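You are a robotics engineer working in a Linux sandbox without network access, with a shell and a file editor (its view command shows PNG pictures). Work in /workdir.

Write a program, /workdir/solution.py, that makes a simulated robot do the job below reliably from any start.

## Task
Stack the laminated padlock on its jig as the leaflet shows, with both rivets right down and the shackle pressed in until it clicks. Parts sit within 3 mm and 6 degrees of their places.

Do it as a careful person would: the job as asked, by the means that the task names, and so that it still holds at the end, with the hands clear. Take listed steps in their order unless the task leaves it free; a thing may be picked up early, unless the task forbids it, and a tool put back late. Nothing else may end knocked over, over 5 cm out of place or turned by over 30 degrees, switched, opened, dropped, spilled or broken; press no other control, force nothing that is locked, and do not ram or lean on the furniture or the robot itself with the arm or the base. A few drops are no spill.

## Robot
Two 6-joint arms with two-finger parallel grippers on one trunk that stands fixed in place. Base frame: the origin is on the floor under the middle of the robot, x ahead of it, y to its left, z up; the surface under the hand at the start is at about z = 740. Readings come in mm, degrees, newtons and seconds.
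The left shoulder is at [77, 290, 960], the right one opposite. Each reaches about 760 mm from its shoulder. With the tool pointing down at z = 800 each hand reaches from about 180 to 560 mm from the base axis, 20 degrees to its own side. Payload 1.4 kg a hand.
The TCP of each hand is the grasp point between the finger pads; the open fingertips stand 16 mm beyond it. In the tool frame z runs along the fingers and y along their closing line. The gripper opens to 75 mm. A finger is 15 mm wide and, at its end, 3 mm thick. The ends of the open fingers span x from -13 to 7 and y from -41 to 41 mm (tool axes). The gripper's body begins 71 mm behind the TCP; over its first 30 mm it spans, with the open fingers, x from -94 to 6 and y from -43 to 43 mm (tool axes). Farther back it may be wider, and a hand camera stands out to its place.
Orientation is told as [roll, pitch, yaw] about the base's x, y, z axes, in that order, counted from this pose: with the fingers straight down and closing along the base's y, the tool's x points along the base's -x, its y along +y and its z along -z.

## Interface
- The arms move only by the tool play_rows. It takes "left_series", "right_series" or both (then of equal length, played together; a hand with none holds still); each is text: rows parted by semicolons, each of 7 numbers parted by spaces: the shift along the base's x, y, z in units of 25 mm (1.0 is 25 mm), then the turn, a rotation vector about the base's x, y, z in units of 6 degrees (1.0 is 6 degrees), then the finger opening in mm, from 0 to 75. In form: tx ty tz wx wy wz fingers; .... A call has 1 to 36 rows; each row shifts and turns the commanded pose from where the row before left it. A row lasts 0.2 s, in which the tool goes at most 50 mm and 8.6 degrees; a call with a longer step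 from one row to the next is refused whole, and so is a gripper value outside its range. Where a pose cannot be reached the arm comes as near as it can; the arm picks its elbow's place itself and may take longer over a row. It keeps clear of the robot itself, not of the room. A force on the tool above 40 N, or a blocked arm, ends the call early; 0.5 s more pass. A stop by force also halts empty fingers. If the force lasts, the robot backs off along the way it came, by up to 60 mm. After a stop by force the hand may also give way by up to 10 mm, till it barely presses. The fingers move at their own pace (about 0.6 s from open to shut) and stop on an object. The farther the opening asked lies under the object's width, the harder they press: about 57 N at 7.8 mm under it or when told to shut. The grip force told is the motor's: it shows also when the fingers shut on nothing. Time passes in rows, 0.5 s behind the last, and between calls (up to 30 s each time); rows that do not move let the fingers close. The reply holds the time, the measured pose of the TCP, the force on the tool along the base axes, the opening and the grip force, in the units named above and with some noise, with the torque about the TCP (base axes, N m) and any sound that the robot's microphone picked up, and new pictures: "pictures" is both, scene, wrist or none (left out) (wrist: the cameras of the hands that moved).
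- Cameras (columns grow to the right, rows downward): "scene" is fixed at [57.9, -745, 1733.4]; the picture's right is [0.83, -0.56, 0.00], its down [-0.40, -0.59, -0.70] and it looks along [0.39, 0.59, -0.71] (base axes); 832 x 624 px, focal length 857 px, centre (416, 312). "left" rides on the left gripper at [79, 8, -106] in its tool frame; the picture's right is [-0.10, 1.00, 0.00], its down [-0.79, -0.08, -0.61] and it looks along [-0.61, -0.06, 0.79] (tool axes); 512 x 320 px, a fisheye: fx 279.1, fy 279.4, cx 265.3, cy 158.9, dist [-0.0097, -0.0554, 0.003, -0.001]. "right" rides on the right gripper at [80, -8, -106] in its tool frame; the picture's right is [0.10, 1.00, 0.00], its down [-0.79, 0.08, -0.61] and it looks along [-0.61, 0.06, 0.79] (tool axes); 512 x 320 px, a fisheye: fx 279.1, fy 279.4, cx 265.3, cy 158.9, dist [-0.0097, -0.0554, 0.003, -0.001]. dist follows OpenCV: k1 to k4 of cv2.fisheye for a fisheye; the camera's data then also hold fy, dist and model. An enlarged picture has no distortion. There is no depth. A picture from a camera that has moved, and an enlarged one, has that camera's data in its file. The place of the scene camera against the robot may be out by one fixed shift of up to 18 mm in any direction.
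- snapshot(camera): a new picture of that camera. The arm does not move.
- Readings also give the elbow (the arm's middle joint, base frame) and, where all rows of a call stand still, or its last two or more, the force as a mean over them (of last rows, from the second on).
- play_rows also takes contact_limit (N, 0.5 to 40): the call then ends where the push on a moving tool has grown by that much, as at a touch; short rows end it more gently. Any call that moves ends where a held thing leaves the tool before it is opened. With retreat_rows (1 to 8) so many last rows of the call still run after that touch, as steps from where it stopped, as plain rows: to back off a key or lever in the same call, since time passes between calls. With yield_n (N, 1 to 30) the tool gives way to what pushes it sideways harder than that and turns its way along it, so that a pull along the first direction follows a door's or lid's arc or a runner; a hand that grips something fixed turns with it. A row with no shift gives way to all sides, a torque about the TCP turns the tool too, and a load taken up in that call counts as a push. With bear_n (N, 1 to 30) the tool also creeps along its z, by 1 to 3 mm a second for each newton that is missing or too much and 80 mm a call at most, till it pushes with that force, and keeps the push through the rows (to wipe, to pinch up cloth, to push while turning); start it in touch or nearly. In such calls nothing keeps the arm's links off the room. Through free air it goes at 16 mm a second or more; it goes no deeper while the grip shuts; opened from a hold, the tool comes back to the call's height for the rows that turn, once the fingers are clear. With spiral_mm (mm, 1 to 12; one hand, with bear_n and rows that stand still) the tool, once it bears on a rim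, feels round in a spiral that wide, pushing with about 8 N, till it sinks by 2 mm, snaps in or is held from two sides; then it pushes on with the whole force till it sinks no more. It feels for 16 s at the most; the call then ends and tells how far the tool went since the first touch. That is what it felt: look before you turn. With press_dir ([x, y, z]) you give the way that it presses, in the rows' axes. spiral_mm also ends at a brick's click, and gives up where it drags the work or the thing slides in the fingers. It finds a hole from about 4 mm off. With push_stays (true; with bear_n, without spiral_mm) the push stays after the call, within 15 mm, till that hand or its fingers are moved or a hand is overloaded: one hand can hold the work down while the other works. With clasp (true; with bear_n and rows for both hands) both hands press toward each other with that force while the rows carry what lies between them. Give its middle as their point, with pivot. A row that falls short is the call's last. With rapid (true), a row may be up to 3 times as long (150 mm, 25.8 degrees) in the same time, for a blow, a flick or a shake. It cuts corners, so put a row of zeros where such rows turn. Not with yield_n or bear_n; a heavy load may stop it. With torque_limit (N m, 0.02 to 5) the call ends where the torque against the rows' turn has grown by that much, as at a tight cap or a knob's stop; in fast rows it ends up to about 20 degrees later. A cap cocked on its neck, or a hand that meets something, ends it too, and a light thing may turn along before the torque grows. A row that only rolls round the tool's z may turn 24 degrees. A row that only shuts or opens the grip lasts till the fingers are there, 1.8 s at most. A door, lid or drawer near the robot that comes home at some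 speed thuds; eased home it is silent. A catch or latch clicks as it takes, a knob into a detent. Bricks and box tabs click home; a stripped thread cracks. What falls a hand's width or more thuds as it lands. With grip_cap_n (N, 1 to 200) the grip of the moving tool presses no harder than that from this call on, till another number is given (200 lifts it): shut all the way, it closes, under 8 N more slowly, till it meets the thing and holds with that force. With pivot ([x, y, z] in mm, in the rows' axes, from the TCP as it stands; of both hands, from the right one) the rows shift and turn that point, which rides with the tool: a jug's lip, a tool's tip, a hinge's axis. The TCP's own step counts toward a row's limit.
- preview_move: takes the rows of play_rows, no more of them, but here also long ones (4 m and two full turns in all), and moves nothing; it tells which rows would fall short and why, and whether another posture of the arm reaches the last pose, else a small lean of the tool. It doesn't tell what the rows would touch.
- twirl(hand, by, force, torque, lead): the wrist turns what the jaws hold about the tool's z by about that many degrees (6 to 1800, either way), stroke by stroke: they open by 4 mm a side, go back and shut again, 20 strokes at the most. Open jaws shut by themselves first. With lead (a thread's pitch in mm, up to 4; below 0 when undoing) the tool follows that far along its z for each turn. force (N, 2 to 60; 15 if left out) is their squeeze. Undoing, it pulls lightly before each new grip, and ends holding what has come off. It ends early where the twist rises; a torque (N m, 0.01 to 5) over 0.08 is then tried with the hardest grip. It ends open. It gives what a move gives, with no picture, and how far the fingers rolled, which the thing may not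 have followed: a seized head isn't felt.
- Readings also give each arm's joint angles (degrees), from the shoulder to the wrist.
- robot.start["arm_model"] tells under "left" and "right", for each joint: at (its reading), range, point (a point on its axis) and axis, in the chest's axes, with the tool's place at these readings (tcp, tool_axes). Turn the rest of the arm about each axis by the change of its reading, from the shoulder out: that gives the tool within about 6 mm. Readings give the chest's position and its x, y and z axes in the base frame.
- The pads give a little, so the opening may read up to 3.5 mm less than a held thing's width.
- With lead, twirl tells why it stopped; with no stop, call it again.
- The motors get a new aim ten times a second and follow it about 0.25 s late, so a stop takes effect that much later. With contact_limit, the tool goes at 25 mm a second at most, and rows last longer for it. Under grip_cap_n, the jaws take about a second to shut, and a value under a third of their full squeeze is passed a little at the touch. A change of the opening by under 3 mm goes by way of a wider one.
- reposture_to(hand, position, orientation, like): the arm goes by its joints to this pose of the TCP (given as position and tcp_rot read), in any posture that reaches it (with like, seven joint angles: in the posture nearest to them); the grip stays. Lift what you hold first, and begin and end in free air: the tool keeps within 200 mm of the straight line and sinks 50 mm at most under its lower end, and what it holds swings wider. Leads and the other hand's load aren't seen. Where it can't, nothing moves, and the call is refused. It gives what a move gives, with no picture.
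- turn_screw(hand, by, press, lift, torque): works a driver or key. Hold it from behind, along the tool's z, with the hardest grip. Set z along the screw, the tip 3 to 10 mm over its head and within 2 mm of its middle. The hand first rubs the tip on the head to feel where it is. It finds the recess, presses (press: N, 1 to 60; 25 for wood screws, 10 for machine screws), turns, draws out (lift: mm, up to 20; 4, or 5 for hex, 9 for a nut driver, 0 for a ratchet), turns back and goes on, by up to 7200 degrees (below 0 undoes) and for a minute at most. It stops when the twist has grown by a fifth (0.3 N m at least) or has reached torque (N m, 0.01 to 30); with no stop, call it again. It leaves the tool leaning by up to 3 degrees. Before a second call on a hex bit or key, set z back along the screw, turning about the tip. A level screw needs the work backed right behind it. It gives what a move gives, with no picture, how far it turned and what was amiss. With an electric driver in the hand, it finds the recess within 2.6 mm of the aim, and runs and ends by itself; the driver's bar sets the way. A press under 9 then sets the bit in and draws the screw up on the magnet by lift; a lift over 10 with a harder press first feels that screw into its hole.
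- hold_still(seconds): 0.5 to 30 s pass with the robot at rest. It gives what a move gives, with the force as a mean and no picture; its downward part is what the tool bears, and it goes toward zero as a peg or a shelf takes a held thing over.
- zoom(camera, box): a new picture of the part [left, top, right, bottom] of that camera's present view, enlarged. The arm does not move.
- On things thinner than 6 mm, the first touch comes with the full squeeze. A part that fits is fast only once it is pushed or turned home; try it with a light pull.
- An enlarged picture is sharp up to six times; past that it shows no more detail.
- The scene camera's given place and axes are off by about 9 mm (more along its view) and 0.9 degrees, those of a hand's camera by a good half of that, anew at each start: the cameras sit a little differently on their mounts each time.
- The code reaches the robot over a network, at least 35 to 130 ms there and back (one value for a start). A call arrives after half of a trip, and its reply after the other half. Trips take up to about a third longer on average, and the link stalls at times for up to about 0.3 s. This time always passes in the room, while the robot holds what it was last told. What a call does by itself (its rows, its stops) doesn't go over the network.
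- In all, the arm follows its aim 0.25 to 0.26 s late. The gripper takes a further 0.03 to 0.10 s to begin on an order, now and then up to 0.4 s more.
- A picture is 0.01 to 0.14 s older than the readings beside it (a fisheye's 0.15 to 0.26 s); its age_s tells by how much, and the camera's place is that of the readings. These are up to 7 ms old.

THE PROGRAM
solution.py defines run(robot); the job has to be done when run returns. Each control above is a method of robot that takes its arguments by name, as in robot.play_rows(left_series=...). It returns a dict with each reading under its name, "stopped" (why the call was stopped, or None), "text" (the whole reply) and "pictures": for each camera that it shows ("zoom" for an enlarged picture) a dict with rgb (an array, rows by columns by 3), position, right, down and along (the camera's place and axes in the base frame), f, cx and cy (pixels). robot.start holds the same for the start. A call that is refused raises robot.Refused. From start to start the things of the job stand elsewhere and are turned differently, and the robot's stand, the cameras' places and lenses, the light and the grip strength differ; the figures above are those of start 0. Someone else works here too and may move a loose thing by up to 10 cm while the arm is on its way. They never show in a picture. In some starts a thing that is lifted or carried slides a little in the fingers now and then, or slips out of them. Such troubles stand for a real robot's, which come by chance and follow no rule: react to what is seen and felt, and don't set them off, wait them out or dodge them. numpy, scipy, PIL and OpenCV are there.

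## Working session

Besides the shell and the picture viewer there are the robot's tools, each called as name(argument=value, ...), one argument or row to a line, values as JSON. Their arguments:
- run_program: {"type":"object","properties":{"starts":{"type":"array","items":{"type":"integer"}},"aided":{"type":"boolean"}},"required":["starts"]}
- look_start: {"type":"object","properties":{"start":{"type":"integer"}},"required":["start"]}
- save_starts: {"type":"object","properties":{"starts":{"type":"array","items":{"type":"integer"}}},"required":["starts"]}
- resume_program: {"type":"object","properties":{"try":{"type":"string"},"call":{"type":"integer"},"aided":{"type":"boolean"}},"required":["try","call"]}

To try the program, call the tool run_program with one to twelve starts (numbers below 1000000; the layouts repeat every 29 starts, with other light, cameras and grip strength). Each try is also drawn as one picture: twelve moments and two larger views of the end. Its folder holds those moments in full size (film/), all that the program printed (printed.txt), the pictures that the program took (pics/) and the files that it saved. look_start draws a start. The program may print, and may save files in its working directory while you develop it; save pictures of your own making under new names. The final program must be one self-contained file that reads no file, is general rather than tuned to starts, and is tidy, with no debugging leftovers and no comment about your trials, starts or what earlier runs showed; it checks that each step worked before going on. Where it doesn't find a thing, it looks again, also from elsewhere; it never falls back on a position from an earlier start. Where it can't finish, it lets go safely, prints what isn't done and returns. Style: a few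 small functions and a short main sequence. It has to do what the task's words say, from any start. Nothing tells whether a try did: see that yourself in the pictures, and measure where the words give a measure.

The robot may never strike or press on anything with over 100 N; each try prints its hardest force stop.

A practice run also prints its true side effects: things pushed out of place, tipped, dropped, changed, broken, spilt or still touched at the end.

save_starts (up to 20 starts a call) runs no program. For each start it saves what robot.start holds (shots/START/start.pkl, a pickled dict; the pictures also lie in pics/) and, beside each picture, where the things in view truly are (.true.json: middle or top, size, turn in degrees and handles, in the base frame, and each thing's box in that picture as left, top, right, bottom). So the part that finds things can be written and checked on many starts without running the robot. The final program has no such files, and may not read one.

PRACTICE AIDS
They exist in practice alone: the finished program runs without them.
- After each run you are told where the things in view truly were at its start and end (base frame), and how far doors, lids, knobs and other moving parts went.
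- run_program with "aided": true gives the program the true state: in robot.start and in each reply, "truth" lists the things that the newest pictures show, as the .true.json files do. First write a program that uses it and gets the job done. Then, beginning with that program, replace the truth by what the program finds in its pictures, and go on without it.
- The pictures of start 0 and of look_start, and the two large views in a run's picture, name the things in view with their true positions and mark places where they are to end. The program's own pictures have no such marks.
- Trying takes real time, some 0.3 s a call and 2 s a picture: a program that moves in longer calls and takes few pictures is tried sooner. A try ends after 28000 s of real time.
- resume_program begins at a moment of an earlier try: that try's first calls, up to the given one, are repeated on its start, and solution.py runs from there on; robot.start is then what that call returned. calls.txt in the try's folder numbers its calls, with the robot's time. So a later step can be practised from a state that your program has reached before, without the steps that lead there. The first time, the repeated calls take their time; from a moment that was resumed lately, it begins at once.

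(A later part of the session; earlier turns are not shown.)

run_program(
  starts=[0,1,2,3,4,5,6,7],
  aided=true,
)

```text
start 0: the program ran to its end; ended at 581 s after 646 calls; force stops 0; side effects: none; picture: runs/018_start0/film.png
truly, at the start (base frame, mm): keyhole plate middle [462.0, 70.0, 760.0], turned -90.0 degrees; core plate middle [462.0, 166.0, 760.0], turned -90.0 degrees; core plate middle [590.0, 70.0, 760.0], turned -90.0 degrees; core plate middle [526.0, 166.0, 760.0], turned -90.0 degrees; latch plate middle [590.0, 166.0, 760.0], turned -90.0 degrees; shackle plate middle [526.0, 70.0, 760.0], turned -90.0 degrees; lock cylinder middle [521.0, -189.0, 758.0], turned -115.0 degrees; locking bar middle [478.0, -208.0, 760.0], turned -86.0 degrees; rivet middle [476.0, -255.0, 765.0], turned -90.0 degrees; rivet middle [524.0, -255.0, 765.0], turned -90.0 degrees; shackle middle [562.0, -184.0, 780.0], turned -90.0 degrees; lock case middle [458.0, -384.0, 761.0], turned -86.0 degrees; dead bolt middle [536.0, -374.0, 757.0], turned -90.0 degrees; cover plate middle [608.0, -384.0, 759.0], turned -90.0 degrees; bolt keep middle [536.0, -458.0, 758.0], turned -90.0 degrees
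truly, at the end (base frame, mm): keyhole plate middle [506.0, -47.0, 758.0], turned -90.0 degrees; core plate middle [506.0, -47.0, 773.0], turned -90.0 degrees; core plate middle [506.0, -47.0, 763.0], turned -90.0 degrees; core plate middle [506.0, -47.0, 768.0], turned -90.0 degrees; latch plate middle [506.0, -47.0, 778.0], turned -90.0 degrees; shackle plate middle [506.0, -47.0, 783.0], turned -90.0 degrees; lock cylinder middle [506.0, -47.0, 771.0], turned -111.0 degrees; locking bar middle [506.0, -48.0, 778.0], turned -89.0 degrees; rivet middle [496.0, -22.0, 773.0], turned -104.0 degrees; shackle middle [506.0, -47.0, 794.0], turned -91.0 degrees; lock case middle [458.0, -384.0, 761.0], turned -86.0 degrees; dead bolt middle [536.0, -374.0, 757.0], turned -90.0 degrees; cover plate middle [608.0, -384.0, 759.0], turned -90.0 degrees; bolt keep middle [536.0, -458.0, 758.0], turned -90.0 degrees
(380, 230 * hand.sign, 900), 0, 15))
    ~~~~~~~~~~~~^^^^^^^^^^^^^^^^^^^^^^^^^^^^^^^^^^^^^^^^^^^^^^^^^^^
  File "solution.py", line 801, in travel
    hand.go(*[T for T, end in zip(over, (start, goal)) if T[2, 3] > end[2, 3] + 1], goal)
    ~~~~~~~^^^^^^^^^^^^^^^^^^^^^^^^^^^^^^^^^^^^^^^^^^^^^^^^^^^^^^^^^^^^^^^^^^^^^^^^^^^^^^
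  File "solution.py", line 561, in go
    self.play(poses[k:k + 36])
    ~~~~~~~~~^^^^^^^^^^^^^^^^^
  File "solution.py", line 541, in play
    raise Trouble(f"the {self.side} arm was stopped ({self.reply['stopped']})")
<run_path>.Trouble: the right arm was stopped (None)

start 1: the program ran to its end; ended at 532 s after 569 calls; force stops 0; side effects: none; picture: runs/018_start1/film.png
truly, at the start (base frame, mm): keyhole plate middle [462.0, 70.0, 760.0], turned -90.0 degrees; core plate middle [465.0, 165.0, 760.0], turned -93.0 degrees; core plate middle [588.0, 75.0, 760.0], turned -86.0 degrees; core plate middle [526.0, 166.0, 760.0], turned -90.0 degrees; latch plate middle [590.0, 166.0, 760.0], turned -90.0 degrees; shackle plate middle [525.0, 64.0, 760.0], turned -89.0 degrees; lock cylinder middle [510.0, -208.0, 758.0], turned -99.0 degrees; locking bar middle [513.0, -165.0, 750.0], turned -88.0 degrees; rivet middle [476.0, -255.0, 765.0], turned -90.0 degrees; rivet middle [524.0, -255.0, 765.0], turned -90.0 degrees; shackle middle [562.0, -184.0, 780.0], turned -90.0 degrees; lock case middle [458.0, -384.0, 761.0], turned -86.0 degrees; dead bolt middle [536.0, -374.0, 757.0], turned -90.0 degrees; cover plate middle [608.0, -384.0, 759.0], turned -90.0 degrees; bolt keep middle [536.0, -458.0, 758.0], turned -90.0 degrees
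truly, at the end (base frame, mm): keyhole plate middle [506.0, -47.0, 758.0], turned -90.0 degrees; core plate middle [506.0, -47.0, 768.0], turned -90.0 degrees; core plate middle [506.0, -47.0, 763.0], turned -90.0 degrees; core plate middle [506.0, -47.0, 773.0], turned -90.0 degrees; latch plate middle [506.0, -47.0, 778.0], turned -90.0 degrees; shackle plate middle [506.0, -47.0, 783.0], turned -90.0 degrees; lock cylinder middle [506.0, -47.0, 771.0], turned -101.0 degrees; locking bar middle [506.0, -47.0, 778.0], turned -91.0 degrees; rivet middle [497.0, -22.0, 773.0], turned -99.0 degrees; rivet middle [515.0, -72.0, 773.0], turned -90.0 degrees; shackle middle [506.0, -47.0, 794.0], turned -91.0 degrees; lock case middle [458.0, -384.0, 761.0], turned -86.0 degrees; dead bolt middle [536.0, -374.0, 757.0], turned -90.0 degrees; cover plate middle [608.0, -384.0, 759.0], turned -90.0 degrees; bolt keep middle [536.0, -458.0, 758.0], turned -90.0 degrees; padlock leaflet middle [741.0, -89.0, 873.0], turned -93.0 degrees
(380, 230 * hand.sign, 900), 0, 15))
    ~~~~~~~~~~~~^^^^^^^^^^^^^^^^^^^^^^^^^^^^^^^^^^^^^^^^^^^^^^^^^^^
  File "solution.py", line 801, in travel
    hand.go(*[T for T, end in zip(over, (start, goal)) if T[2, 3] > end[2, 3] + 1], goal)
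    ~~~~~~~^^^^^^^^^^^^^^^^^^^^^^^^^^^^^^^^^^^^^^^^^^^^^^^^^^^^^^^^^^^^^^^^^^^^^^^^^^^^^^
  File "solution.py", line 561, in go
    self.play(poses[k:k + 36])
    ~~~~~~~~~^^^^^^^^^^^^^^^^^
  File "solution.py", line 541, in play
    raise Trouble(f"the {self.side} arm was stopped ({self.reply['stopped']})")
<run_path>.Trouble: the right arm was stopped (None)

start 2: the program ran to its end; ended at 414 s after 381 calls; force stops 0; side effects: none; picture: runs/018_start2/film.png
truly, at the start (base frame, mm): keyhole plate middle [462.0, 70.0, 760.0], turned -90.0 degrees; core plate middle [462.0, 163.0, 760.0], turned -88.0 degrees; core plate middle [591.0, 84.0, 760.0], turned -89.0 degrees; core plate middle [526.0, 166.0, 760.0], turned -90.0 degrees; latch plate middle [591.0, 169.0, 760.0], turned -93.0 degrees; shackle plate middle [523.0, 64.0, 760.0], turned -91.0 degrees; lock cylinder middle [518.0, -169.0, 758.0], turned -87.0 degrees; locking bar middle [492.0, -205.0, 750.0], turned -82.0 degrees; rivet middle [476.0, -255.0, 765.0], turned -90.0 degrees; rivet middle [524.0, -255.0, 765.0], turned -90.0 degrees; shackle middle [562.0, -184.0, 780.0], turned -90.0 degrees; lock case middle [458.0, -384.0, 761.0], turned -86.0 degrees; dead bolt middle [536.0, -374.0, 757.0], turned -90.0 degrees
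truly, at the end (base frame, mm): keyhole plate middle [506.0, -47.0, 758.0], turned -90.0 degrees; core plate middle [506.0, -47.0, 773.0], turned -90.0 degrees; core plate middle [506.0, -47.0, 763.0], turned -90.0 degrees; core plate middle [506.0, -47.0, 768.0], turned -90.0 degrees; latch plate middle [506.0, -47.0, 778.0], turned -90.0 degrees; shackle plate middle [506.0, -48.0, 783.0], turned -90.0 degrees; locking bar middle [506.0, -47.0, 778.0], turned -89.0 degrees; rivet middle [497.0, -22.0, 773.0], turned -91.0 degrees; rivet middle [586.0, -110.0, 743.0], turned -81.0 degrees; shackle middle [506.0, -49.0, 792.0], turned -90.0 degrees; lock case middle [458.0, -384.0, 761.0], turned -86.0 degrees; dead bolt middle [536.0, -374.0, 757.0], turned -90.0 degrees; cover plate middle [608.0, -384.0, 759.0], turned -90.0 degrees; bolt keep middle [536.0, -458.0, 758.0], turned -90.0 degrees; padlock leaflet middle [787.0, -88.0, 873.0], turned -92.0 degrees
(380, 230 * hand.sign, 900), 0, 15))
    ~~~~~~~~~~~~^^^^^^^^^^^^^^^^^^^^^^^^^^^^^^^^^^^^^^^^^^^^^^^^^^^
  File "solution.py", line 801, in travel
    hand.go(*[T for T, end in zip(over, (start, goal)) if T[2, 3] > end[2, 3] + 1], goal)
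    ~~~~~~~^^^^^^^^^^^^^^^^^^^^^^^^^^^^^^^^^^^^^^^^^^^^^^^^^^^^^^^^^^^^^^^^^^^^^^^^^^^^^^
  File "solution.py", line 561, in go
    self.play(poses[k:k + 36])
    ~~~~~~~~~^^^^^^^^^^^^^^^^^
  File "solution.py", line 541, in play
    raise Trouble(f"the {self.side} arm was stopped ({self.reply['stopped']})")
<run_path>.Trouble: the right arm was stopped (None)

start 3: the program ran to its end; ended at 4 s after 7 calls; force stops 0; side effects: none; picture: runs/018_start3/film.png
truly, at the start (base frame, mm): keyhole plate middle [462.0, 70.0, 760.0], turned -90.0 degrees; core plate middle [462.0, 166.0, 760.0], turned -90.0 degrees; core plate middle [590.0, 70.0, 760.0], turned -90.0 degrees; core plate middle [523.0, 172.0, 760.0], turned -91.0 degrees; latch plate middle [590.0, 172.0, 760.0], turned -89.0 degrees; shackle plate middle [526.0, 70.0, 760.0], turned -90.0 degrees; lock cylinder middle [495.0, -168.0, 758.0], turned -80.0 degrees; locking bar middle [497.0, -213.0, 750.0], turned -100.0 degrees; rivet middle [476.0, -255.0, 765.0], turned -90.0 degrees; rivet middle [524.0, -255.0, 765.0], turned -90.0 degrees; shackle middle [562.0, -184.0, 780.0], turned -90.0 degrees; lock case middle [458.0, -384.0, 761.0], turned -86.0 degrees; dead bolt middle [536.0, -374.0, 757.0], turned -90.0 degrees; bolt keep middle [536.0, -458.0, 758.0], turned -90.0 degrees; cover plate middle [608.0, -384.0, 759.0], turned -90.0 degrees
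truly, at the end (base frame, mm): keyhole plate middle [462.0, 70.0, 760.0], turned -90.0 degrees; core plate middle [462.0, 166.0, 760.0], turned -90.0 degrees; core plate middle [590.0, 70.0, 760.0], turned -90.0 degrees; core plate middle [523.0, 172.0, 760.0], turned -91.0 degrees; latch plate middle [590.0, 172.0, 760.0], turned -89.0 degrees; shackle plate middle [526.0, 70.0, 760.0], turned -90.0 degrees; lock cylinder middle [495.0, -168.0, 758.0], turned -80.0 degrees; locking bar middle [497.0, -213.0, 750.0], turned -100.0 degrees; rivet middle [476.0, -255.0, 765.0], turned -90.0 degrees; rivet middle [524.0, -255.0, 765.0], turned -90.0 degrees; shackle middle [562.0, -184.0, 780.0], turned -90.0 degrees; lock case middle [458.0, -384.0, 761.0], turned -86.0 degrees; dead bolt middle [536.0, -374.0, 757.0], turned -90.0 degrees; bolt keep middle [536.0, -458.0, 758.0], turned -90.0 degrees; cover plate middle [608.0, -384.0, 759.0], turned -90.0 degrees
):
  File "solution.py", line 1067, in run
    try: real_run(STATE['robot'])
         ~~~~~~~~^^^^^^^^^^^^^^^^
  File "solution.py", line 990, in run
    prepare(bench)
    ~~~~~~~^^^^^^^
  File "solution.py", line 1063, in prepare
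    if not resume(bench, None): real_prepare(bench)
                                ~~~~~~~~~~~~^^^^^^^
  File "solution.py", line 981, in prepare
    hand.calibrate()
    ~~~~~~~~~~~~~~^^
  File "solution.py", line 622, in calibrate
    raise Trouble(f'the {self.side} camera does not show its fingers')
<run_path>.Trouble: the right camera does not show its fingers

start 4: the program ran to its end; ended at 449 s after 458 calls; force stops 1, the hardest at 40 N; side effects: none; picture: runs/018_start4/film.png
truly, at the start (base frame, mm): keyhole plate middle [462.0, 70.0, 760.0], turned -90.0 degrees; core plate middle [462.0, 166.0, 760.0], turned -90.0 degrees; core plate middle [590.0, 70.0, 760.0], turned -90.0 degrees; core plate middle [526.0, 166.0, 760.0], turned -90.0 degrees; latch plate middle [590.0, 166.0, 760.0], turned -90.0 degrees; shackle plate middle [528.0, 64.0, 760.0], turned -86.0 degrees; lock cylinder middle [509.0, -170.0, 758.0], turned -71.0 degrees; locking bar middle [505.0, -223.0, 750.0], turned -86.0 degrees; rivet middle [476.0, -255.0, 765.0], turned -90.0 degrees; rivet middle [524.0, -255.0, 765.0], turned -90.0 degrees; shackle middle [562.0, -184.0, 780.0], turned -90.0 degrees; lock case middle [458.0, -384.0, 761.0], turned -86.0 degrees; dead bolt middle [536.0, -374.0, 757.0], turned -90.0 degrees
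truly, at the end (base frame, mm): keyhole plate middle [506.0, -47.0, 758.0], turned -90.0 degrees; core plate middle [506.0, -47.0, 773.0], turned -90.0 degrees; core plate middle [506.0, -47.0, 763.0], turned -90.0 degrees; core plate middle [506.0, -47.0, 768.0], turned -90.0 degrees; latch plate middle [506.0, -47.0, 778.0], turned -90.0 degrees; shackle plate middle [506.0, -47.0, 783.0], turned -90.0 degrees; lock cylinder middle [506.0, -47.0, 771.0], turned -73.0 degrees; locking bar middle [506.0, -47.0, 778.0], turned -90.0 degrees; rivet middle [497.0, -22.0, 773.0], turned -92.0 degrees; rivet middle [516.0, -72.0, 773.0], turned -93.0 degrees; shackle middle [506.0, -49.0, 793.0], turned -89.0 degrees; lock case middle [458.0, -384.0, 761.0], turned -86.0 degrees; dead bolt middle [536.0, -374.0, 757.0], turned -90.0 degrees; cover plate middle [608.0, -384.0, 759.0], turned -90.0 degrees; bolt keep middle [536.0, -458.0, 758.0], turned -90.0 degrees; padlock leaflet middle [748.0, 63.0, 873.0], turned -93.0 degrees

start 5: the program ran to its end; ended at 285 s after 298 calls; force stops 0; side effects: pl latch is still touched; picture: runs/018_start5/film.png
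truly, at the start (base frame, mm): keyhole plate middle [462.0, 70.0, 760.0], turned -90.0 degrees; core plate middle [461.0, 156.0, 760.0], turned -87.0 degrees; core plate middle [590.0, 70.0, 760.0], turned -90.0 degrees; core plate middle [526.0, 166.0, 760.0], turned -90.0 degrees; latch plate middle [590.0, 166.0, 760.0], turned -90.0 degrees; shackle plate middle [528.0, 66.0, 760.0], turned -94.0 degrees; lock cylinder middle [488.0, -161.0, 758.0], turned -97.0 degrees; locking bar middle [513.0, -203.0, 750.0], turned -61.0 degrees; rivet middle [476.0, -255.0, 765.0], turned -90.0 degrees; rivet middle [524.0, -255.0, 765.0], turned -90.0 degrees; shackle middle [562.0, -184.0, 780.0], turned -90.0 degrees; lock case middle [458.0, -384.0, 761.0], turned -86.0 degrees; dead bolt middle [536.0, -374.0, 757.0], turned -90.0 degrees
truly, at the end (base frame, mm): keyhole plate middle [506.0, -47.0, 758.0], turned -90.0 degrees; core plate middle [506.0, -47.0, 768.0], turned -90.0 degrees; core plate middle [506.0, -47.0, 763.0], turned -90.0 degrees; core plate middle [506.0, -47.0, 773.0], turned -90.0 degrees; latch plate middle [513.0, -46.0, 830.0], turned -90.0 degrees; shackle plate middle [528.0, 66.0, 760.0], turned -94.0 degrees; lock cylinder middle [506.0, -47.0, 771.0], turned -95.0 degrees; locking bar middle [513.0, -203.0, 750.0], turned -61.0 degrees; rivet middle [476.0, -255.0, 765.0], turned -90.0 degrees; rivet middle [524.0, -255.0, 765.0], turned -90.0 degrees; shackle middle [562.0, -184.0, 780.0], turned -90.0 degrees; lock case middle [458.0, -384.0, 761.0], turned -86.0 degrees; dead bolt middle [536.0, -374.0, 757.0], turned -90.0 degrees; padlock leaflet middle [830.0, -58.0, 873.0], turned -91.0 degrees; cover plate middle [608.0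, -384.0, 759.0], turned -90.0 degrees; bolt keep middle [536.0, -458.0, 758.0], turned -90.0 degrees
Traceback (most recent call last):
  File "solution.py", line 1067, in run
    try: real_run(STATE['robot'])
         ~~~~~~~~^^^^^^^^^^^^^^^^
  File "solution.py", line 996, in run
    place(bench, hand, step)
    ~~~~~^^^^^^^^^^^^^^^^^^^
  File "solution.py", line 972, in place
    raise Trouble('gave up')
<run_path>.Trouble: gave up

start 6: the program ran to its end; ended at 24 s after 21 calls; force stops 0; side effects: none; picture: runs/018_start6/film.png
truly, at the start (base frame, mm): keyhole plate middle [464.0, 85.0, 760.0], turned -94.0 degrees; core plate middle [462.0, 166.0, 760.0], turned -90.0 degrees; core plate middle [590.0, 70.0, 760.0], turned -90.0 degrees; core plate middle [526.0, 166.0, 760.0], turned -90.0 degrees; latch plate middle [590.0, 166.0, 760.0], turned -90.0 degrees; shackle plate middle [525.0, 86.0, 760.0], turned -92.0 degrees; lock cylinder middle [531.0, -191.0, 758.0], turned -119.0 degrees; locking bar middle [574.0, -247.0, 750.0], turned -95.0 degrees; rivet middle [524.0, -255.0, 765.0], turned -90.0 degrees; shackle middle [562.0, -184.0, 780.0], turned -90.0 degrees; lock case middle [458.0, -384.0, 761.0], turned -86.0 degrees; dead bolt middle [536.0, -374.0, 757.0], turned -90.0 degrees; cover plate middle [608.0, -384.0, 759.0], turned -90.0 degrees; bolt keep middle [536.0, -458.0, 758.0], turned -90.0 degrees
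truly, at the end (base frame, mm): keyhole plate middle [464.0, 85.0, 760.0], turned -94.0 degrees; core plate middle [462.0, 166.0, 760.0], turned -90.0 degrees; core plate middle [590.0, 70.0, 760.0], turned -90.0 degrees; core plate middle [526.0, 166.0, 760.0], turned -90.0 degrees; latch plate middle [590.0, 166.0, 760.0], turned -90.0 degrees; shackle plate middle [525.0, 86.0, 760.0], turned -92.0 degrees; lock cylinder middle [531.0, -191.0, 758.0], turned -119.0 degrees; locking bar middle [574.0, -247.0, 750.0], turned -95.0 degrees; rivet middle [476.0, -255.0, 765.0], turned -90.0 degrees; rivet middle [524.0, -255.0, 765.0], turned -90.0 degrees; shackle middle [562.0, -184.0, 780.0], turned -90.0 degrees; lock case middle [458.0, -384.0, 761.0], turned -86.0 degrees; padlock leaflet middle [784.0, -8.0, 873.0], turned -84.0 degrees; dead bolt middle [536.0, -374.0, 757.0], turned -90.0 degrees; cover plate middle [608.0, -384.0, 759.0], turned -90.0 degrees; bolt keep middle [536.0, -458.0, 758.0], turned -90.0 degrees
real_run(STATE['robot'])
         ~~~~~~~~^^^^^^^^^^^^^^^^
  File "solution.py", line 990, in run
    prepare(bench)
    ~~~~~~~^^^^^^^
  File "solution.py", line 1063, in prepare
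    if not resume(bench, None): real_prepare(bench)
                                ~~~~~~~~~~~~^^^^^^^
  File "solution.py", line 983, in prepare
    bench.survey(hand, tray, parts)
    ~~~~~~~~~~~~^^^^^^^^^^^^^^^^^^^
  File "solution.py", line 738, in survey
    raise Trouble('not found: ' + ', '.join(thing.name for thing in (self.jig, tray, *parts) if thing.T is None))
<run_path>.Trouble: not found: lock cylinder

start 7: the program ran to its end; ended at 282 s after 263 calls; force stops 0; side effects: pl latch is still touched; picture: runs/018_start7/film.png
truly, at the start (base frame, mm): keyhole plate middle [462.0, 81.0, 760.0], turned -94.0 degrees; core plate middle [462.0, 166.0, 760.0], turned -90.0 degrees; core plate middle [587.0, 79.0, 760.0], turned -90.0 degrees; core plate middle [523.0, 165.0, 760.0], turned -90.0 degrees; latch plate middle [590.0, 166.0, 760.0], turned -90.0 degrees; shackle plate middle [526.0, 70.0, 760.0], turned -90.0 degrees; lock cylinder middle [517.0, -212.0, 758.0], turned -68.0 degrees; locking bar middle [564.0, -245.0, 750.0], turned -125.0 degrees; rivet middle [476.0, -255.0, 765.0], turned -90.0 degrees; rivet middle [524.0, -255.0, 765.0], turned -90.0 degrees; shackle middle [562.0, -184.0, 780.0], turned -90.0 degrees; lock case middle [458.0, -384.0, 761.0], turned -86.0 degrees; dead bolt middle [536.0, -374.0, 757.0], turned -90.0 degrees
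truly, at the end (base frame, mm): keyhole plate middle [506.0, -48.0, 758.0], turned -90.0 degrees; core plate middle [506.0, -47.0, 768.0], turned -90.0 degrees; core plate middle [506.0, -47.0, 763.0], turned -90.0 degrees; core plate middle [506.0, -48.0, 773.0], turned -90.0 degrees; latch plate middle [512.0, -47.0, 848.0], turned -89.0 degrees; shackle plate middle [526.0, 70.0, 760.0], turned -90.0 degrees; lock cylinder middle [506.0, -47.0, 771.0], turned -66.0 degrees; locking bar middle [564.0, -245.0, 750.0], turned -125.0 degrees; rivet middle [476.0, -255.0, 765.0], turned -90.0 degrees; rivet middle [524.0, -255.0, 765.0], turned -90.0 degrees; shackle middle [562.0, -184.0, 780.0], turned -90.0 degrees; lock case middle [458.0, -384.0, 761.0], turned -86.0 degrees; dead bolt middle [536.0, -374.0, 757.0], turned -90.0 degrees; padlock leaflet middle [789.0, 20.0, 873.0], turned -82.0 degrees; cover plate middle [608.0, -384.0, 759.0], turned -90.0 degrees; bolt keep middle [536.0, -458.0, 758.0], turned -90.0 degrees
Traceback (most recent call last):
  File "solution.py", line 1067, in run
    try: real_run(STATE['robot'])
         ~~~~~~~~^^^^^^^^^^^^^^^^
  File "solution.py", line 996, in run
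    place(bench, hand, step)
    ~~~~~^^^^^^^^^^^^^^^^^^^
  File "solution.py", line 972, in place
    raise Trouble('gave up')
<run_path>.Trouble: gave up
```

```bash
cd /workdir; for s in 0 1 2 4 5 7; do echo "-- $s"; grep -E "TROUBLE|press|SOUND" runs/018_start$s/log.txt | sed -E 's/ +/ /g' | cut -c1-200 | head -22; done; grep PIC runs/018_start3/log.txt | cut -c1-100;  grep cylinder runs/018_start6/log.txt | cut -c1-150
```

```text
-- 0
[3] play l 7 read-aim [ 0.71 0.56 2.98 -0.40 -0.28 -0.04] F [ 3.20 -1.90 0.60] open 75.0 SOUND ["left joints allow a turn about the tool's z of"]
[6] play l 10 read-aim [ 1.47 -1.26 -0.07 0.62 0.62 0.15] F [ 2.00 -0.50 0.00] open 75.0 SOUND ["left joints allow a turn about the tool's z of"]
[7] play r 7 read-aim [-0.24 -0.26 1.04 0.11 0.31 -0.01] F [-2.10 -1.10 0.00] open 74.9 SOUND ["right joints allow a turn about the tool's z of"]
[10] play r 6 read-aim [ 1.25 -0.83 -1.52 -0.33 0.37 -0.24] F [ 0.60 0.60 -1.20] open 74.9 SOUND ["right joints allow a turn about the tool's z of"]
[11] play l 12 read-aim [ 3.27 0.82 5.46 -0.44 -0.58 -0.20] F [-1.20 -0.30 1.20] open 75.0 SOUND ["left joints allow a turn about the tool's z of"]
[18] play l 3 read-aim [ 1.85 1.00 7.17 0.03 -0.33 -0.04] F [0.40 0.40 0.80] open 75.0 SOUND ["left joints allow a turn about the tool's z of"]
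[22] play l 2 read-aim [ 0.96 0.45 6.58 -0.33 -0.54 -0.07] F [-1.00 0.90 0.70] open 75.0 SOUND ["left joints allow a turn about the tool's z of"]
[23] play l 2 read-aim [-0.38 0.70 4.76 -0.16 -0.00 0.03] F [-2.10 0.70 -0.10] open 75.0 SOUND ["left joints allow a turn about the tool's z of"]
[24] play l 2 read-aim [ 0.38 0.68 4.15 -0.17 -0.14 -0.07] F [-0.90 1.50 1.60] open 75.0 SOUND ["left joints allow a turn about the tool's z of"]
[28] play l 3 read-aim [ 0.88 0.28 4.05 -0.25 -0.34 -0.11] F [-1.60 1.00 1.20] open 63.0 SOUND ['left_mean force', 'right_mean force', "left joints allow a turn about the tool's z of"]
[29] play l 9 read-aim [ 1.52 0.02 -1.27 -0.26 0.28 -0.36] F [-4.20 4.60 -1.60] open 63.0 SOUND ["left joints allow a turn about the tool's z of"]
[36] play l 3 read-aim [ -2.29 4.87 -14.45 0.94 1.65 -0.23] F [ 1.60 -0.20 -0.90] open 63.0 SOUND ["left joints allow a turn about the tool's z of"]
[38] play l 1 read-aim [ -1.14 2.90 -11.90 0.64 1.53 -0.42] F [ 3.60 -2.60 -0.30] open 63.0 SOUND ["left joints allow a turn about the tool's z of"]
[39] play l 1 read-aim [ -2.90 3.74 -13.03 0.96 1.44 -0.31] F [ 4.30 -3.50 -0.70] open 63.0 SOUND ["left joints allow a turn about the tool's z of"]
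[46] play l 1 read-aim [ -3.66 3.09 -11.03 0.80 1.22 -0.37] F [-1.20 1.30 0.10] open 63.0 SOUND ["left joints allow a turn about the tool's z of"]
[47] play l 1 read-aim [-2.75 1.99 -7.43 0.56 1.00 -0.38] F [ 0.90 -1.60 -0.40] open 63.0 SOUND ["left joints allow a turn about the tool's z of"]
[54] play l 1 read-aim [-2.72 2.00 -8.73 0.73 1.01 -0.34] F [ 2.90 -2.90 -0.30] open 63.0 SOUND ["left joints allow a turn about the tool's z of"]
[55] play l 7 read-aim [ 1.86 0.03 6.18 -0.16 -0.63 0.06] F [-0.10 0.00 -0.80] open 63.0 SOUND ["left joints allow a turn about the tool's z of"]
[56] play l 4 read-aim [ 2.01 -0.53 6.17 -0.12 -0.34 0.09] F [-0.80 1.20 1.00] open 63.0 SOUND ["left joints allow a turn about the tool's z of"]
[57] play l 3 read-aim [ 1.91 -0.53 6.07 -0.12 -0.34 0.09] F [-2.40 2.00 -0.80] open 72.8 SOUND ['left_mean force', 'right_mean force', "left joints allow a turn about the tool's z of"]
[58] play l 6 read-aim [-2.22 2.50 -9.59 0.61 0.77 -0.01] F [ 6.50 -5.30 -1.00] open 72.8 SOUND ["left joints allow a turn about the tool's z of"]
[64] play l 11 read-aim [ 2.22 0.28 9.87 -0.49 -0.79 0.28] F [-2.00 1.20 0.50] open 72.8 SOUND ["left joints allow a turn about the tool's z of"]
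-- 1
[3] play l 9 read-aim [-2.76 -2.01 3.17 -0.57 0.05 -0.03] F [-3.40 1.90 -1.80] open 75.0 SOUND ["left joints allow a turn about the tool's z of"]
[6] play l 10 read-aim [ 0.77 0.14 -1.73 0.58 0.54 0.37] F [ 2.70 -0.80 1.70] open 75.0 SOUND ["left joints allow a turn about the tool's z of"]
[7] play r 7 read-aim [-3.24 2.82 3.39 0.31 0.12 -0.05] F [-0.30 -0.60 0.60] open 74.8 SOUND ["right joints allow a turn about the tool's z of"]
[10] play r 6 read-aim [ 0.90 1.81 0.61 -0.57 0.50 -0.28] F [1.60 1.20 0.10] open 74.8 SOUND ["right joints allow a turn about the tool's z of"]
[11] play l 12 read-aim [ 3.24 -0.25 7.47 -0.46 -0.79 -0.03] F [-0.10 0.60 1.10] open 75.0 SOUND ["left joints allow a turn about the tool's z of"]
[13] play l 3 read-aim [ 3.54 -0.87 5.79 -0.72 -0.44 0.34] F [0.50 0.50 0.80] open 75.0 SOUND ["left joints allow a turn about the tool's z of"]
[15] play l 2 read-aim [ 3.07 -0.22 5.29 -0.54 -0.32 -0.02] F [0.20 0.10 1.30] open 75.0 SOUND ["left joints allow a turn about the tool's z of"]
[16] play l 2 read-aim [ 1.05 1.64 -0.48 -0.11 0.15 0.05] F [ 1.80 -1.30 -1.50] open 75.0 SOUND ["left joints allow a turn about the tool's z of"]
[17] play l 2 read-aim [ 1.66 1.03 1.20 -0.25 -0.14 0.00] F [0.50 0.80 0.60] open 75.0 SOUND ["left joints allow a turn about the tool's z of"]
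[18] play l 2 read-aim [ 0.90 1.05 -0.65 -0.21 0.06 0.14] F [ 0.30 -0.10 0.00] open 75.0 SOUND ["left joints allow a turn about the tool's z of"]
[19] play l 2 read-aim [-0.36 0.76 -1.32 -0.13 0.39 0.15] F [-0.50 1.50 -0.10] open 75.0 SOUND ["left joints allow a turn about the tool's z of"]
[21] play l 2 read-aim [-2.04 2.33 -2.55 0.13 0.75 -0.29] F [-0.50 1.00 0.00] open 75.0 SOUND ["left joints allow a turn about the tool's z of"]
[22] play l 2 read-aim [-0.35 0.54 -0.00 -0.27 0.23 0.01] F [-0.10 0.20 0.00] open 75.0 SOUND ["left joints allow a turn about the tool's z of"]
[24] play l 3 read-aim [-0.15 0.44 0.10 -0.18 0.13 -0.05] F [0.70 0.20 0.30] open 62.9 SOUND ['left_mean force', 'right_mean force', "left joints allow a turn about the tool's z of"]
[25] play l 9 read-aim [-4.74 2.94 -2.35 0.10 0.87 -0.41] F [-4.80 4.50 -1.30] open 62.9 SOUND ["left joints allow a turn about the tool's z of"]
[27] play l 3 read-aim [ 0.06 -0.09 4.17 -0.17 0.03 -0.29] F [-1.10 1.20 0.20] open 62.9 SOUND ["left joints allow a turn about the tool's z of"]
[29] play l 1 read-aim [-0.60 -0.29 3.25 -0.16 0.10 -0.28] F [-0.20 -0.20 -0.40] open 62.9 SOUND ["left joints allow a turn about the tool's z of"]
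[30] play l 1 read-aim [-0.25 -1.09 5.37 -0.36 -0.09 -0.28] F [ 0.00 0.10 -0.60] open 62.9 SOUND ["left joints allow a turn about the tool's z of"]
[32] play l 1 read-aim [-0.90 -0.75 3.93 -0.26 0.11 -0.23] F [ 1.90 -1.70 -0.10] open 62.9 SOUND ["left joints allow a turn about the tool's z of"]
[33] play l 1 read-aim [-1.11 -1.34 4.95 -0.34 0.11 -0.26] F [0.20 0.00 0.40] open 62.9 SOUND ["left joints allow a turn about the tool's z of"]
[35] play l 1 read-aim [-1.18 -1.43 5.84 -0.47 0.02 -0.23] F [0.30 0.50 0.30] open 62.9 SOUND ["left joints allow a turn about the tool's z of"]
[36] play l 1 read-aim [-0.64 -0.64 3.71 -0.46 -0.02 -0.19] F [ 1.70 -2.70 -0.30] open 62.9 SOUND ["left joints allow a turn about the tool's z of"]
-- 2
[3] play l 8 read-aim [-4.30 -0.92 3.11 -0.37 0.17 -0.07] F [-4.50 3.10 -1.50] open 74.9 SOUND ["left joints allow a turn about the tool's z of"]
[6] play l 9 read-aim [-0.56 -0.59 -0.86 0.41 0.37 0.26] F [ 1.80 -0.10 0.40] open 74.9 SOUND ["left joints allow a turn about the tool's z of"]
[7] play r 8 read-aim [-3.71 0.23 -0.60 0.41 0.31 0.17] F [-3.20 -2.10 -0.10] open 74.8 SOUND ["right joints allow a turn about the tool's z of"]
[10] play r 6 read-aim [ 1.15 -0.81 -1.78 -0.21 0.48 -0.43] F [ 1.30 1.10 -0.20] open 74.8 SOUND ["right joints allow a turn about the tool's z of"]
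[11] play l 11 read-aim [ 2.19 -1.26 7.46 -0.45 -0.43 -0.08] F [-0.40 -0.30 1.80] open 74.9 SOUND ["left joints allow a turn about the tool's z of"]
[13] play l 4 read-aim [ 3.81 -0.79 7.25 -0.91 -0.34 0.24] F [-0.10 0.20 0.90] open 74.9 SOUND ["left joints allow a turn about the tool's z of"]
[15] play l 2 read-aim [ 3.64 -0.85 6.97 -0.46 -0.36 0.03] F [0.00 0.30 2.30] open 74.9 SOUND ["left joints allow a turn about the tool's z of"]
[16] play l 2 read-aim [ 2.05 -0.01 4.52 -0.21 -0.28 0.15] F [-2.20 0.70 -0.40] open 74.9 SOUND ["left joints allow a turn about the tool's z of"]
[17] play l 2 read-aim [ 1.89 -0.04 4.79 -0.25 -0.21 0.13] F [-1.20 1.40 0.30] open 74.9 SOUND ["left joints allow a turn about the tool's z of"]
[18] play l 2 read-aim [ 1.99 -0.07 5.07 -0.26 -0.21 0.15] F [-1.30 0.40 1.10] open 74.9 SOUND ["left joints allow a turn about the tool's z of"]
[19] play l 2 read-aim [ 2.09 -0.11 5.34 -0.30 -0.22 0.16] F [-1.00 0.10 0.90] open 74.9 SOUND ["left joints allow a turn about the tool's z of"]
[21] play l 3 read-aim [ 1.99 -0.11 5.24 -0.30 -0.12 0.17] F [-1.30 0.30 0.80] open 62.7 SOUND ['left_mean force', 'right_mean force', "left joints allow a turn about the tool's z of"]
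[22] play l 9 read-aim [ 0.75 4.28 2.90 -0.10 0.34 -0.21] F [-3.70 3.70 0.10] open 62.7 SOUND ["left joints allow a turn about the tool's z of"]
[24] play l 2 read-aim [-0.83 5.06 -4.94 0.43 1.18 -0.21] F [ 1.90 -0.40 -0.20] open 62.7 SOUND ["left joints allow a turn about the tool's z of"]
[25] play l 1 read-aim [-0.15 3.92 -1.56 0.31 0.74 -0.37] F [-1.50 2.00 -0.60] open 62.7 SOUND ["left joints allow a turn about the tool's z of"]
[26] play l 1 read-aim [ 0.40 3.11 1.75 0.11 0.65 -0.18] F [-3.10 4.20 -0.30] open 62.7 SOUND ["left joints allow a turn about the tool's z of"]
[27] play l 1 read-aim [ 0.94 2.21 3.26 -0.18 0.45 -0.14] F [1.00 0.20 0.70] open 62.7 SOUND ["left joints allow a turn about the tool's z of"]
[28] play l 1 read-aim [-0.11 2.09 2.77 -0.03 0.51 -0.12] F [-2.00 2.50 -0.50] open 62.7 SOUND ["left joints allow a turn about the tool's z of"]
[30] play l 1 read-aim [-0.66 1.86 4.24 -0.19 0.53 -0.16] F [-1.40 0.40 -0.70] open 62.7 SOUND ["left joints allow a turn about the tool's z of"]
[31] play l 1 read-aim [-0.43 1.01 5.49 -0.48 0.36 -0.17] F [-0.40 -0.30 0.80] open 62.7 SOUND ["left joints allow a turn about the tool's z of"]
[33] play l 1 read-aim [-0.24 -0.58 6.60 -0.65 0.20 -0.19] F [ 3.00 -1.90 0.10] open 62.7 SOUND ["left joints allow a turn about the tool's z of"]
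[34] play l 1 read-aim [-1.00 0.37 3.00 -0.30 0.58 -0.03] F [-4.50 4.70 0.80] open 62.7 SOUND ["left joints allow a turn about the tool's z of"]
-- 4
[3] play l 7 read-aim [-0.04 1.11 3.79 -0.30 0.33 0.09] F [-2.20 1.80 -1.20] open 75.2 SOUND ["left joints allow a turn about the tool's z of"]
[6] play l 9 read-aim [ 2.30 -1.16 -0.91 0.71 0.68 0.46] F [ 2.30 -1.40 -0.10] open 75.2 SOUND ["left joints allow a turn about the tool's z of"]
[7] play r 7 read-aim [-3.54 2.30 1.00 0.50 0.52 -0.00] F [-1.70 -1.50 -0.60] open 75.1 SOUND ["right joints allow a turn about the tool's z of"]
[10] play r 6 read-aim [-0.66 1.32 -3.89 -0.64 0.53 -0.10] F [ 1.90 0.50 -0.70] open 75.1 SOUND ["right joints allow a turn about the tool's z of"]
[11] play l 12 read-aim [ 3.73 -0.15 7.07 -0.44 -0.59 -0.08] F [0.70 0.40 0.90] open 75.2 SOUND ["left joints allow a turn about the tool's z of"]
[13] play l 3 read-aim [ 2.87 -0.75 5.66 -0.51 -0.34 -0.26] F [0.10 0.90 1.50] open 75.2 SOUND ["left joints allow a turn about the tool's z of"]
[15] play l 2 read-aim [ 2.38 -0.75 5.11 -0.38 -0.26 -0.01] F [ 0.30 -0.20 1.80] open 75.2 SOUND ["left joints allow a turn about the tool's z of"]
[16] play l 2 read-aim [-0.62 0.85 -1.16 0.03 0.27 0.32] F [-0.30 -0.30 -0.40] open 75.2 SOUND ["left joints allow a turn about the tool's z of"]
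[18] play l 3 read-aim [-1.12 1.25 -1.16 0.13 0.47 0.16] F [-0.60 0.80 -0.20] open 63.1 SOUND ['left_mean force', 'right_mean force', "left joints allow a turn about the tool's z of"]
[19] play l 9 read-aim [-0.27 1.63 1.43 -0.10 0.33 -0.24] F [-4.20 3.90 -2.00] open 63.1 SOUND ["left joints allow a turn about the tool's z of"]
[21] play l 2 read-aim [ -4.72 4.98 -14.71 1.29 1.99 -0.19] F [ 4.60 -3.40 -1.10] open 63.1 SOUND ["left joints allow a turn about the tool's z of"]
[23] play l 1 read-aim [-1.65 2.55 -5.82 0.51 1.11 -0.25] F [-5.40 4.10 -0.80] open 63.1 SOUND ["left joints allow a turn about the tool's z of"]
[24] play l 1 read-aim [-0.85 1.74 -5.23 0.37 1.12 -0.31] F [ 1.90 -1.80 -1.40] open 63.1 SOUND ["left joints allow a turn about the tool's z of"]
[28] play l 1 read-aim [ -1.21 2.35 -12.00 0.39 1.22 -0.37] F [ 5.60 -4.70 -1.60] open 63.1 SOUND ["left joints allow a turn about the tool's z of"]
[29] play l 1 read-aim [ -1.21 2.31 -12.00 0.39 1.22 -0.43] F [ 3.70 -3.80 -0.90] open 63.1 SOUND ["left joints allow a turn about the tool's z of"]
[31] play l 7 read-aim [ 1.06 -0.33 2.36 -0.30 -0.30 0.21] F [-2.00 1.20 0.00] open 63.1 SOUND ["left joints allow a turn about the tool's z of"]
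[32] play l 4 read-aim [ 3.03 -0.90 9.26 -0.18 -0.50 0.32] F [ 1.50 -1.80 4.70] open 63.1 SOUND ["left joints allow a turn about the tool's z of"]
[33] play l 3 read-aim [ 2.73 -0.80 9.86 -0.18 -0.60 0.32] F [-0.10 -0.40 0.20] open 73.2 SOUND ['left_mean force', 'right_mean force', "left joints allow a turn about the tool's z of"]
[34] play l 7 read-aim [ -1.77 1.14 -11.22 0.67 0.83 0.02] F [-0.30 -0.30 -1.40] open 73.2 SOUND ["left joints allow a turn about the tool's z of"]
[36] play l 11 read-aim [ 3.28 -2.77 11.16 -0.77 -1.03 0.33] F [ 0.80 -0.60 1.90] open 73.2 SOUND ["left joints allow a turn about the tool's z of"]
[43] play l 3 read-aim [ 1.83 -3.62 8.79 -0.43 -0.78 0.06] F [ 0.20 -0.30 1.40] open 73.2 SOUND ["left joints allow a turn about the tool's z of"]
[44] play l 2 read-aim [ 1.69 -3.05 4.57 -0.53 -0.57 -0.02] F [-1.90 0.90 0.20] open 73.2 SOUND ["left joints allow a turn about the tool's z of"]
-- 5
[3] play l 8 read-aim [-3.03 -1.80 3.12 -0.17 0.27 0.08] F [-5.10 3.10 -0.80] open 75.0 SOUND ["left joints allow a turn about the tool's z of"]
[6] play l 9 read-aim [ 1.92 0.46 -1.43 0.32 0.45 0.37] F [ 0.40 0.10 -1.00] open 75.0 SOUND ["left joints allow a turn about the tool's z of"]
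[7] play r 7 read-aim [-2.16 3.37 2.25 0.40 -0.08 -0.23] F [ 0.40 -1.40 0.70] open 75.0 SOUND ["right joints allow a turn about the tool's z of"]
[10] play r 6 read-aim [-0.17 0.56 -0.41 -0.58 0.25 -0.27] F [1.90 1.30 0.20] open 75.0 SOUND ["right joints allow a turn about the tool's z of"]
[11] play l 11 read-aim [ 2.77 -1.23 7.29 -0.37 -0.64 -0.28] F [-0.90 1.70 0.70] open 75.0 SOUND ["left joints allow a turn about the tool's z of"]
[13] play l 3 read-aim [ 3.93 -0.16 6.81 -0.12 -0.63 -0.29] F [-0.50 0.00 1.10] open 75.0 SOUND ["left joints allow a turn about the tool's z of"]
[15] play l 2 read-aim [ 3.00 0.37 6.42 0.08 -0.60 -0.30] F [-0.50 0.40 1.10] open 75.0 SOUND ["left joints allow a turn about the tool's z of"]
[16] play l 2 read-aim [ 1.51 0.95 3.17 0.02 -0.28 0.13] F [-0.60 -0.20 0.30] open 75.0 SOUND ["left joints allow a turn about the tool's z of"]
[17] play l 2 read-aim [ 2.41 0.22 3.60 -0.32 -0.36 0.24] F [-0.40 0.60 0.50] open 75.0 SOUND ["left joints allow a turn about the tool's z of"]
[18] play l 2 read-aim [ 2.39 0.07 3.91 -0.36 -0.40 0.07] F [-0.40 0.40 1.10] open 75.0 SOUND ["left joints allow a turn about the tool's z of"]
[19] play l 2 read-aim [ 2.42 0.01 3.93 -0.28 -0.35 0.12] F [0.10 0.10 0.30] open 75.0 SOUND ["left joints allow a turn about the tool's z of"]
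[21] play l 2 read-aim [ 2.69 -0.07 4.89 -0.32 -0.51 0.14] F [0.20 1.20 0.20] open 75.0 SOUND ["left joints allow a turn about the tool's z of"]
[23] play l 3 read-aim [ 2.69 -0.07 4.79 -0.41 -0.52 0.08] F [ 0.20 -0.30 1.30] open 62.6 SOUND ['left_mean force', 'right_mean force', "left joints allow a turn about the tool's z of"]
[24] play l 9 read-aim [-1.20 1.22 2.86 -0.05 0.04 -0.32] F [-3.90 4.70 -1.00] open 62.6 SOUND ["left joints allow a turn about the tool's z of"]
[26] play l 3 read-aim [ -3.23 4.50 -13.18 1.04 1.67 -0.05] F [ 2.30 -3.00 -0.80] open 62.6 SOUND ["left joints allow a turn about the tool's z of"]
[28] play l 1 read-aim [ -2.55 4.12 -10.72 0.79 1.50 0.01] F [ 4.60 -3.90 -0.80] open 62.6 SOUND ["left joints allow a turn about the tool's z of"]
[29] play l 1 read-aim [ -3.03 4.82 -11.47 1.00 1.56 0.02] F [ 0.40 -0.70 -1.30] open 62.6 SOUND ["left joints allow a turn about the tool's z of"]
[31] play l 1 read-aim [-3.46 5.70 -8.27 0.92 1.45 0.12] F [ 0.60 -1.00 -1.60] open 62.6 SOUND ["left joints allow a turn about the tool's z of"]
[32] play l 1 read-aim [-3.75 5.74 -5.07 0.76 1.34 0.19] F [-1.40 1.60 -1.70] open 62.6 SOUND ["left joints allow a turn about the tool's z of"]
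[34] play l 1 read-aim [-3.22 4.64 -3.28 0.72 1.24 0.18] F [-1.40 1.50 -1.40] open 62.6 SOUND ["left joints allow a turn about the tool's z of"]
[35] play l 1 read-aim [-1.40 2.46 -2.39 0.33 0.76 0.13] F [-3.40 3.50 0.20] open 62.6 SOUND ["left joints allow a turn about the tool's z of"]
[37] play l 1 read-aim [-0.51 1.47 -2.94 0.12 0.58 0.12] F [ 3.10 -2.40 0.20] open 62.6 SOUND ["left joints allow a turn about the tool's z of"]
-- 7
[3] play l 8 read-aim [-2.20 -0.81 2.13 -0.46 0.17 -0.00] F [-3.20 2.80 -0.30] open 75.0 SOUND ["left joints allow a turn about the tool's z of"]
[6] play l 10 read-aim [ 0.52 1.13 -3.09 0.47 0.55 0.19] F [ 2.10 -0.30 0.70] open 75.0 SOUND ["left joints allow a turn about the tool's z of"]
[7] play r 8 read-aim [-5.08 -0.48 1.66 0.12 0.31 -0.11] F [-2.20 -1.30 -0.20] open 75.3 SOUND ["right joints allow a turn about the tool's z of"]
[10] play r 6 read-aim [ 0.66 -0.21 -2.28 -0.37 0.44 -0.20] F [2.00 0.20 0.20] open 75.3 SOUND ["right joints allow a turn about the tool's z of"]
[11] play l 10 read-aim [-2.31 2.07 -0.05 -0.03 0.14 -0.27] F [-1.50 2.10 0.70] open 75.0 SOUND ["left joints allow a turn about the tool's z of"]
[13] play l 3 read-aim [ 3.94 -0.28 6.04 -0.38 -0.62 0.16] F [ 0.10 -0.20 0.60] open 75.0 SOUND ["left joints allow a turn about the tool's z of"]
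[15] play l 2 read-aim [ 3.79 0.55 7.54 -0.04 -0.76 0.19] F [-1.20 1.00 3.10] open 74.9 SOUND ["left joints allow a turn about the tool's z of"]
[16] play l 2 read-aim [ 2.41 1.63 5.46 0.11 -0.42 0.13] F [-2.90 1.70 2.70] open 74.9 SOUND ["left joints allow a turn about the tool's z of"]
[17] play l 2 read-aim [ 2.54 1.81 5.98 0.18 -0.47 0.15] F [-2.00 1.90 3.70] open 74.9 SOUND ["left joints allow a turn about the tool's z of"]
[18] play l 2 read-aim [ 2.57 1.89 6.37 0.19 -0.45 0.17] F [-0.30 1.70 3.10] open 74.9 SOUND ["left joints allow a turn about the tool's z of"]
[19] play l 2 read-aim [ 2.93 2.14 6.78 0.20 -0.39 0.19] F [-2.10 1.20 2.90] open 74.9 SOUND ["left joints allow a turn about the tool's z of"]
[21] play l 2 read-aim [ 3.14 2.05 6.93 0.27 -0.59 0.13] F [-0.60 1.20 3.60] open 74.9 SOUND ["left joints allow a turn about the tool's z of"]
[22] play l 2 read-aim [ 3.36 1.97 7.69 0.24 -0.62 0.12] F [-2.20 1.60 3.80] open 74.9 SOUND ["left joints allow a turn about the tool's z of"]
[23] play l 2 read-aim [ 3.46 2.08 8.01 0.27 -0.65 0.12] F [-1.70 1.60 4.00] open 74.9 SOUND ["left joints allow a turn about the tool's z of"]
[24] play l 2 read-aim [ 3.52 2.22 8.23 0.29 -0.64 0.12] F [-1.50 3.30 4.40] open 74.9 SOUND ["left joints allow a turn about the tool's z of"]
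[25] play l 2 read-aim [ 3.69 2.40 8.62 0.32 -0.67 0.13] F [-1.50 1.90 4.90] open 74.9 SOUND ["left joints allow a turn about the tool's z of"]
[27] play l 2 read-aim [ 3.97 2.96 8.76 0.42 -0.71 0.17] F [-1.70 2.50 4.70] open 75.1 SOUND ["left joints allow a turn about the tool's z of"]
[28] play l 2 read-aim [ 4.23 3.00 9.53 0.41 -0.75 0.16] F [-0.50 1.50 4.30] open 74.8 SOUND ["left joints allow a turn about the tool's z of"]
[29] play l 2 read-aim [ 4.40 3.12 9.89 0.44 -0.79 0.17] F [-1.20 1.90 5.70] open 74.7 SOUND ["left joints allow a turn about the tool's z of"]
[30] play l 2 read-aim [ 4.43 3.34 10.10 0.48 -0.77 0.17] F [-0.90 2.70 4.70] open 74.7 SOUND ["left joints allow a turn about the tool's z of"]
[31] play l 2 read-aim [ 4.67 3.53 10.63 0.51 -0.81 0.18] F [-0.40 1.50 4.90] open 74.7 SOUND ["left joints allow a turn about the tool's z of"]
[32] play l 3 read-aim [ 5.67 1.93 11.03 0.15 -1.21 0.21] F [-0.20 0.90 4.00] open 62.8 SOUND ['left_mean force', 'right_mean force', "left joints allow a turn about the tool's z of"]
[1] PIC 0 self 0.83 [ 0.66  2.04  2.02 -0.33 -0.15  0.10]
[2] PIC 1 self 0.42 [ 3.45  1.92  2.55  0.08  0.11 -0.07]
[4] PIC 2 self 0.42 [ 4.28  2.19  1.17  0.05  0.07 -0.06]
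[6] PIC 3 self 0.37 [ 4.41  2.22  0.63 -0.05 -0.00  0.01]
[9] PIC 15 lock cylinder 0.22 [ 553.81 -197.65  748.01    0.00    0.00    0.00] 1 TRUE [531.0, -191.0, 758.0] yaw -119.0 tilt 0 z [748.0, 768.0]
[12] PIC 19 lock cylinder 0.26 [ 553.18 -200.77  748.01   -0.00    0.00    0.00] 1 TRUE [531.0, -191.0, 758.0] yaw -119.0 tilt 0 z [748.0, 768.0]
[15] PIC 22 lock cylinder 0.31 [ 554.28 -198.08  748.01    0.00    0.00    0.00] 4 TRUE [531.0, -191.0, 758.0] yaw -119.0 tilt 0 z [748.0, 768.0]
[18] PIC 25 lock cylinder 0.25 [ 553.18 -199.06  748.01   -0.00    0.00   -0.00] 1 TRUE [531.0, -191.0, 758.0] yaw -119.0 tilt 0 z [748.0, 768.0]
[21] PIC 28 lock cylinder 0.28 [ 554.46 -198.61  748.01    0.00    0.00    0.00] 1 TRUE [531.0, -191.0, 758.0] yaw -119.0 tilt 0 z [748.0, 768.0]
<run_path>.Trouble: not found: lock cylinder
```

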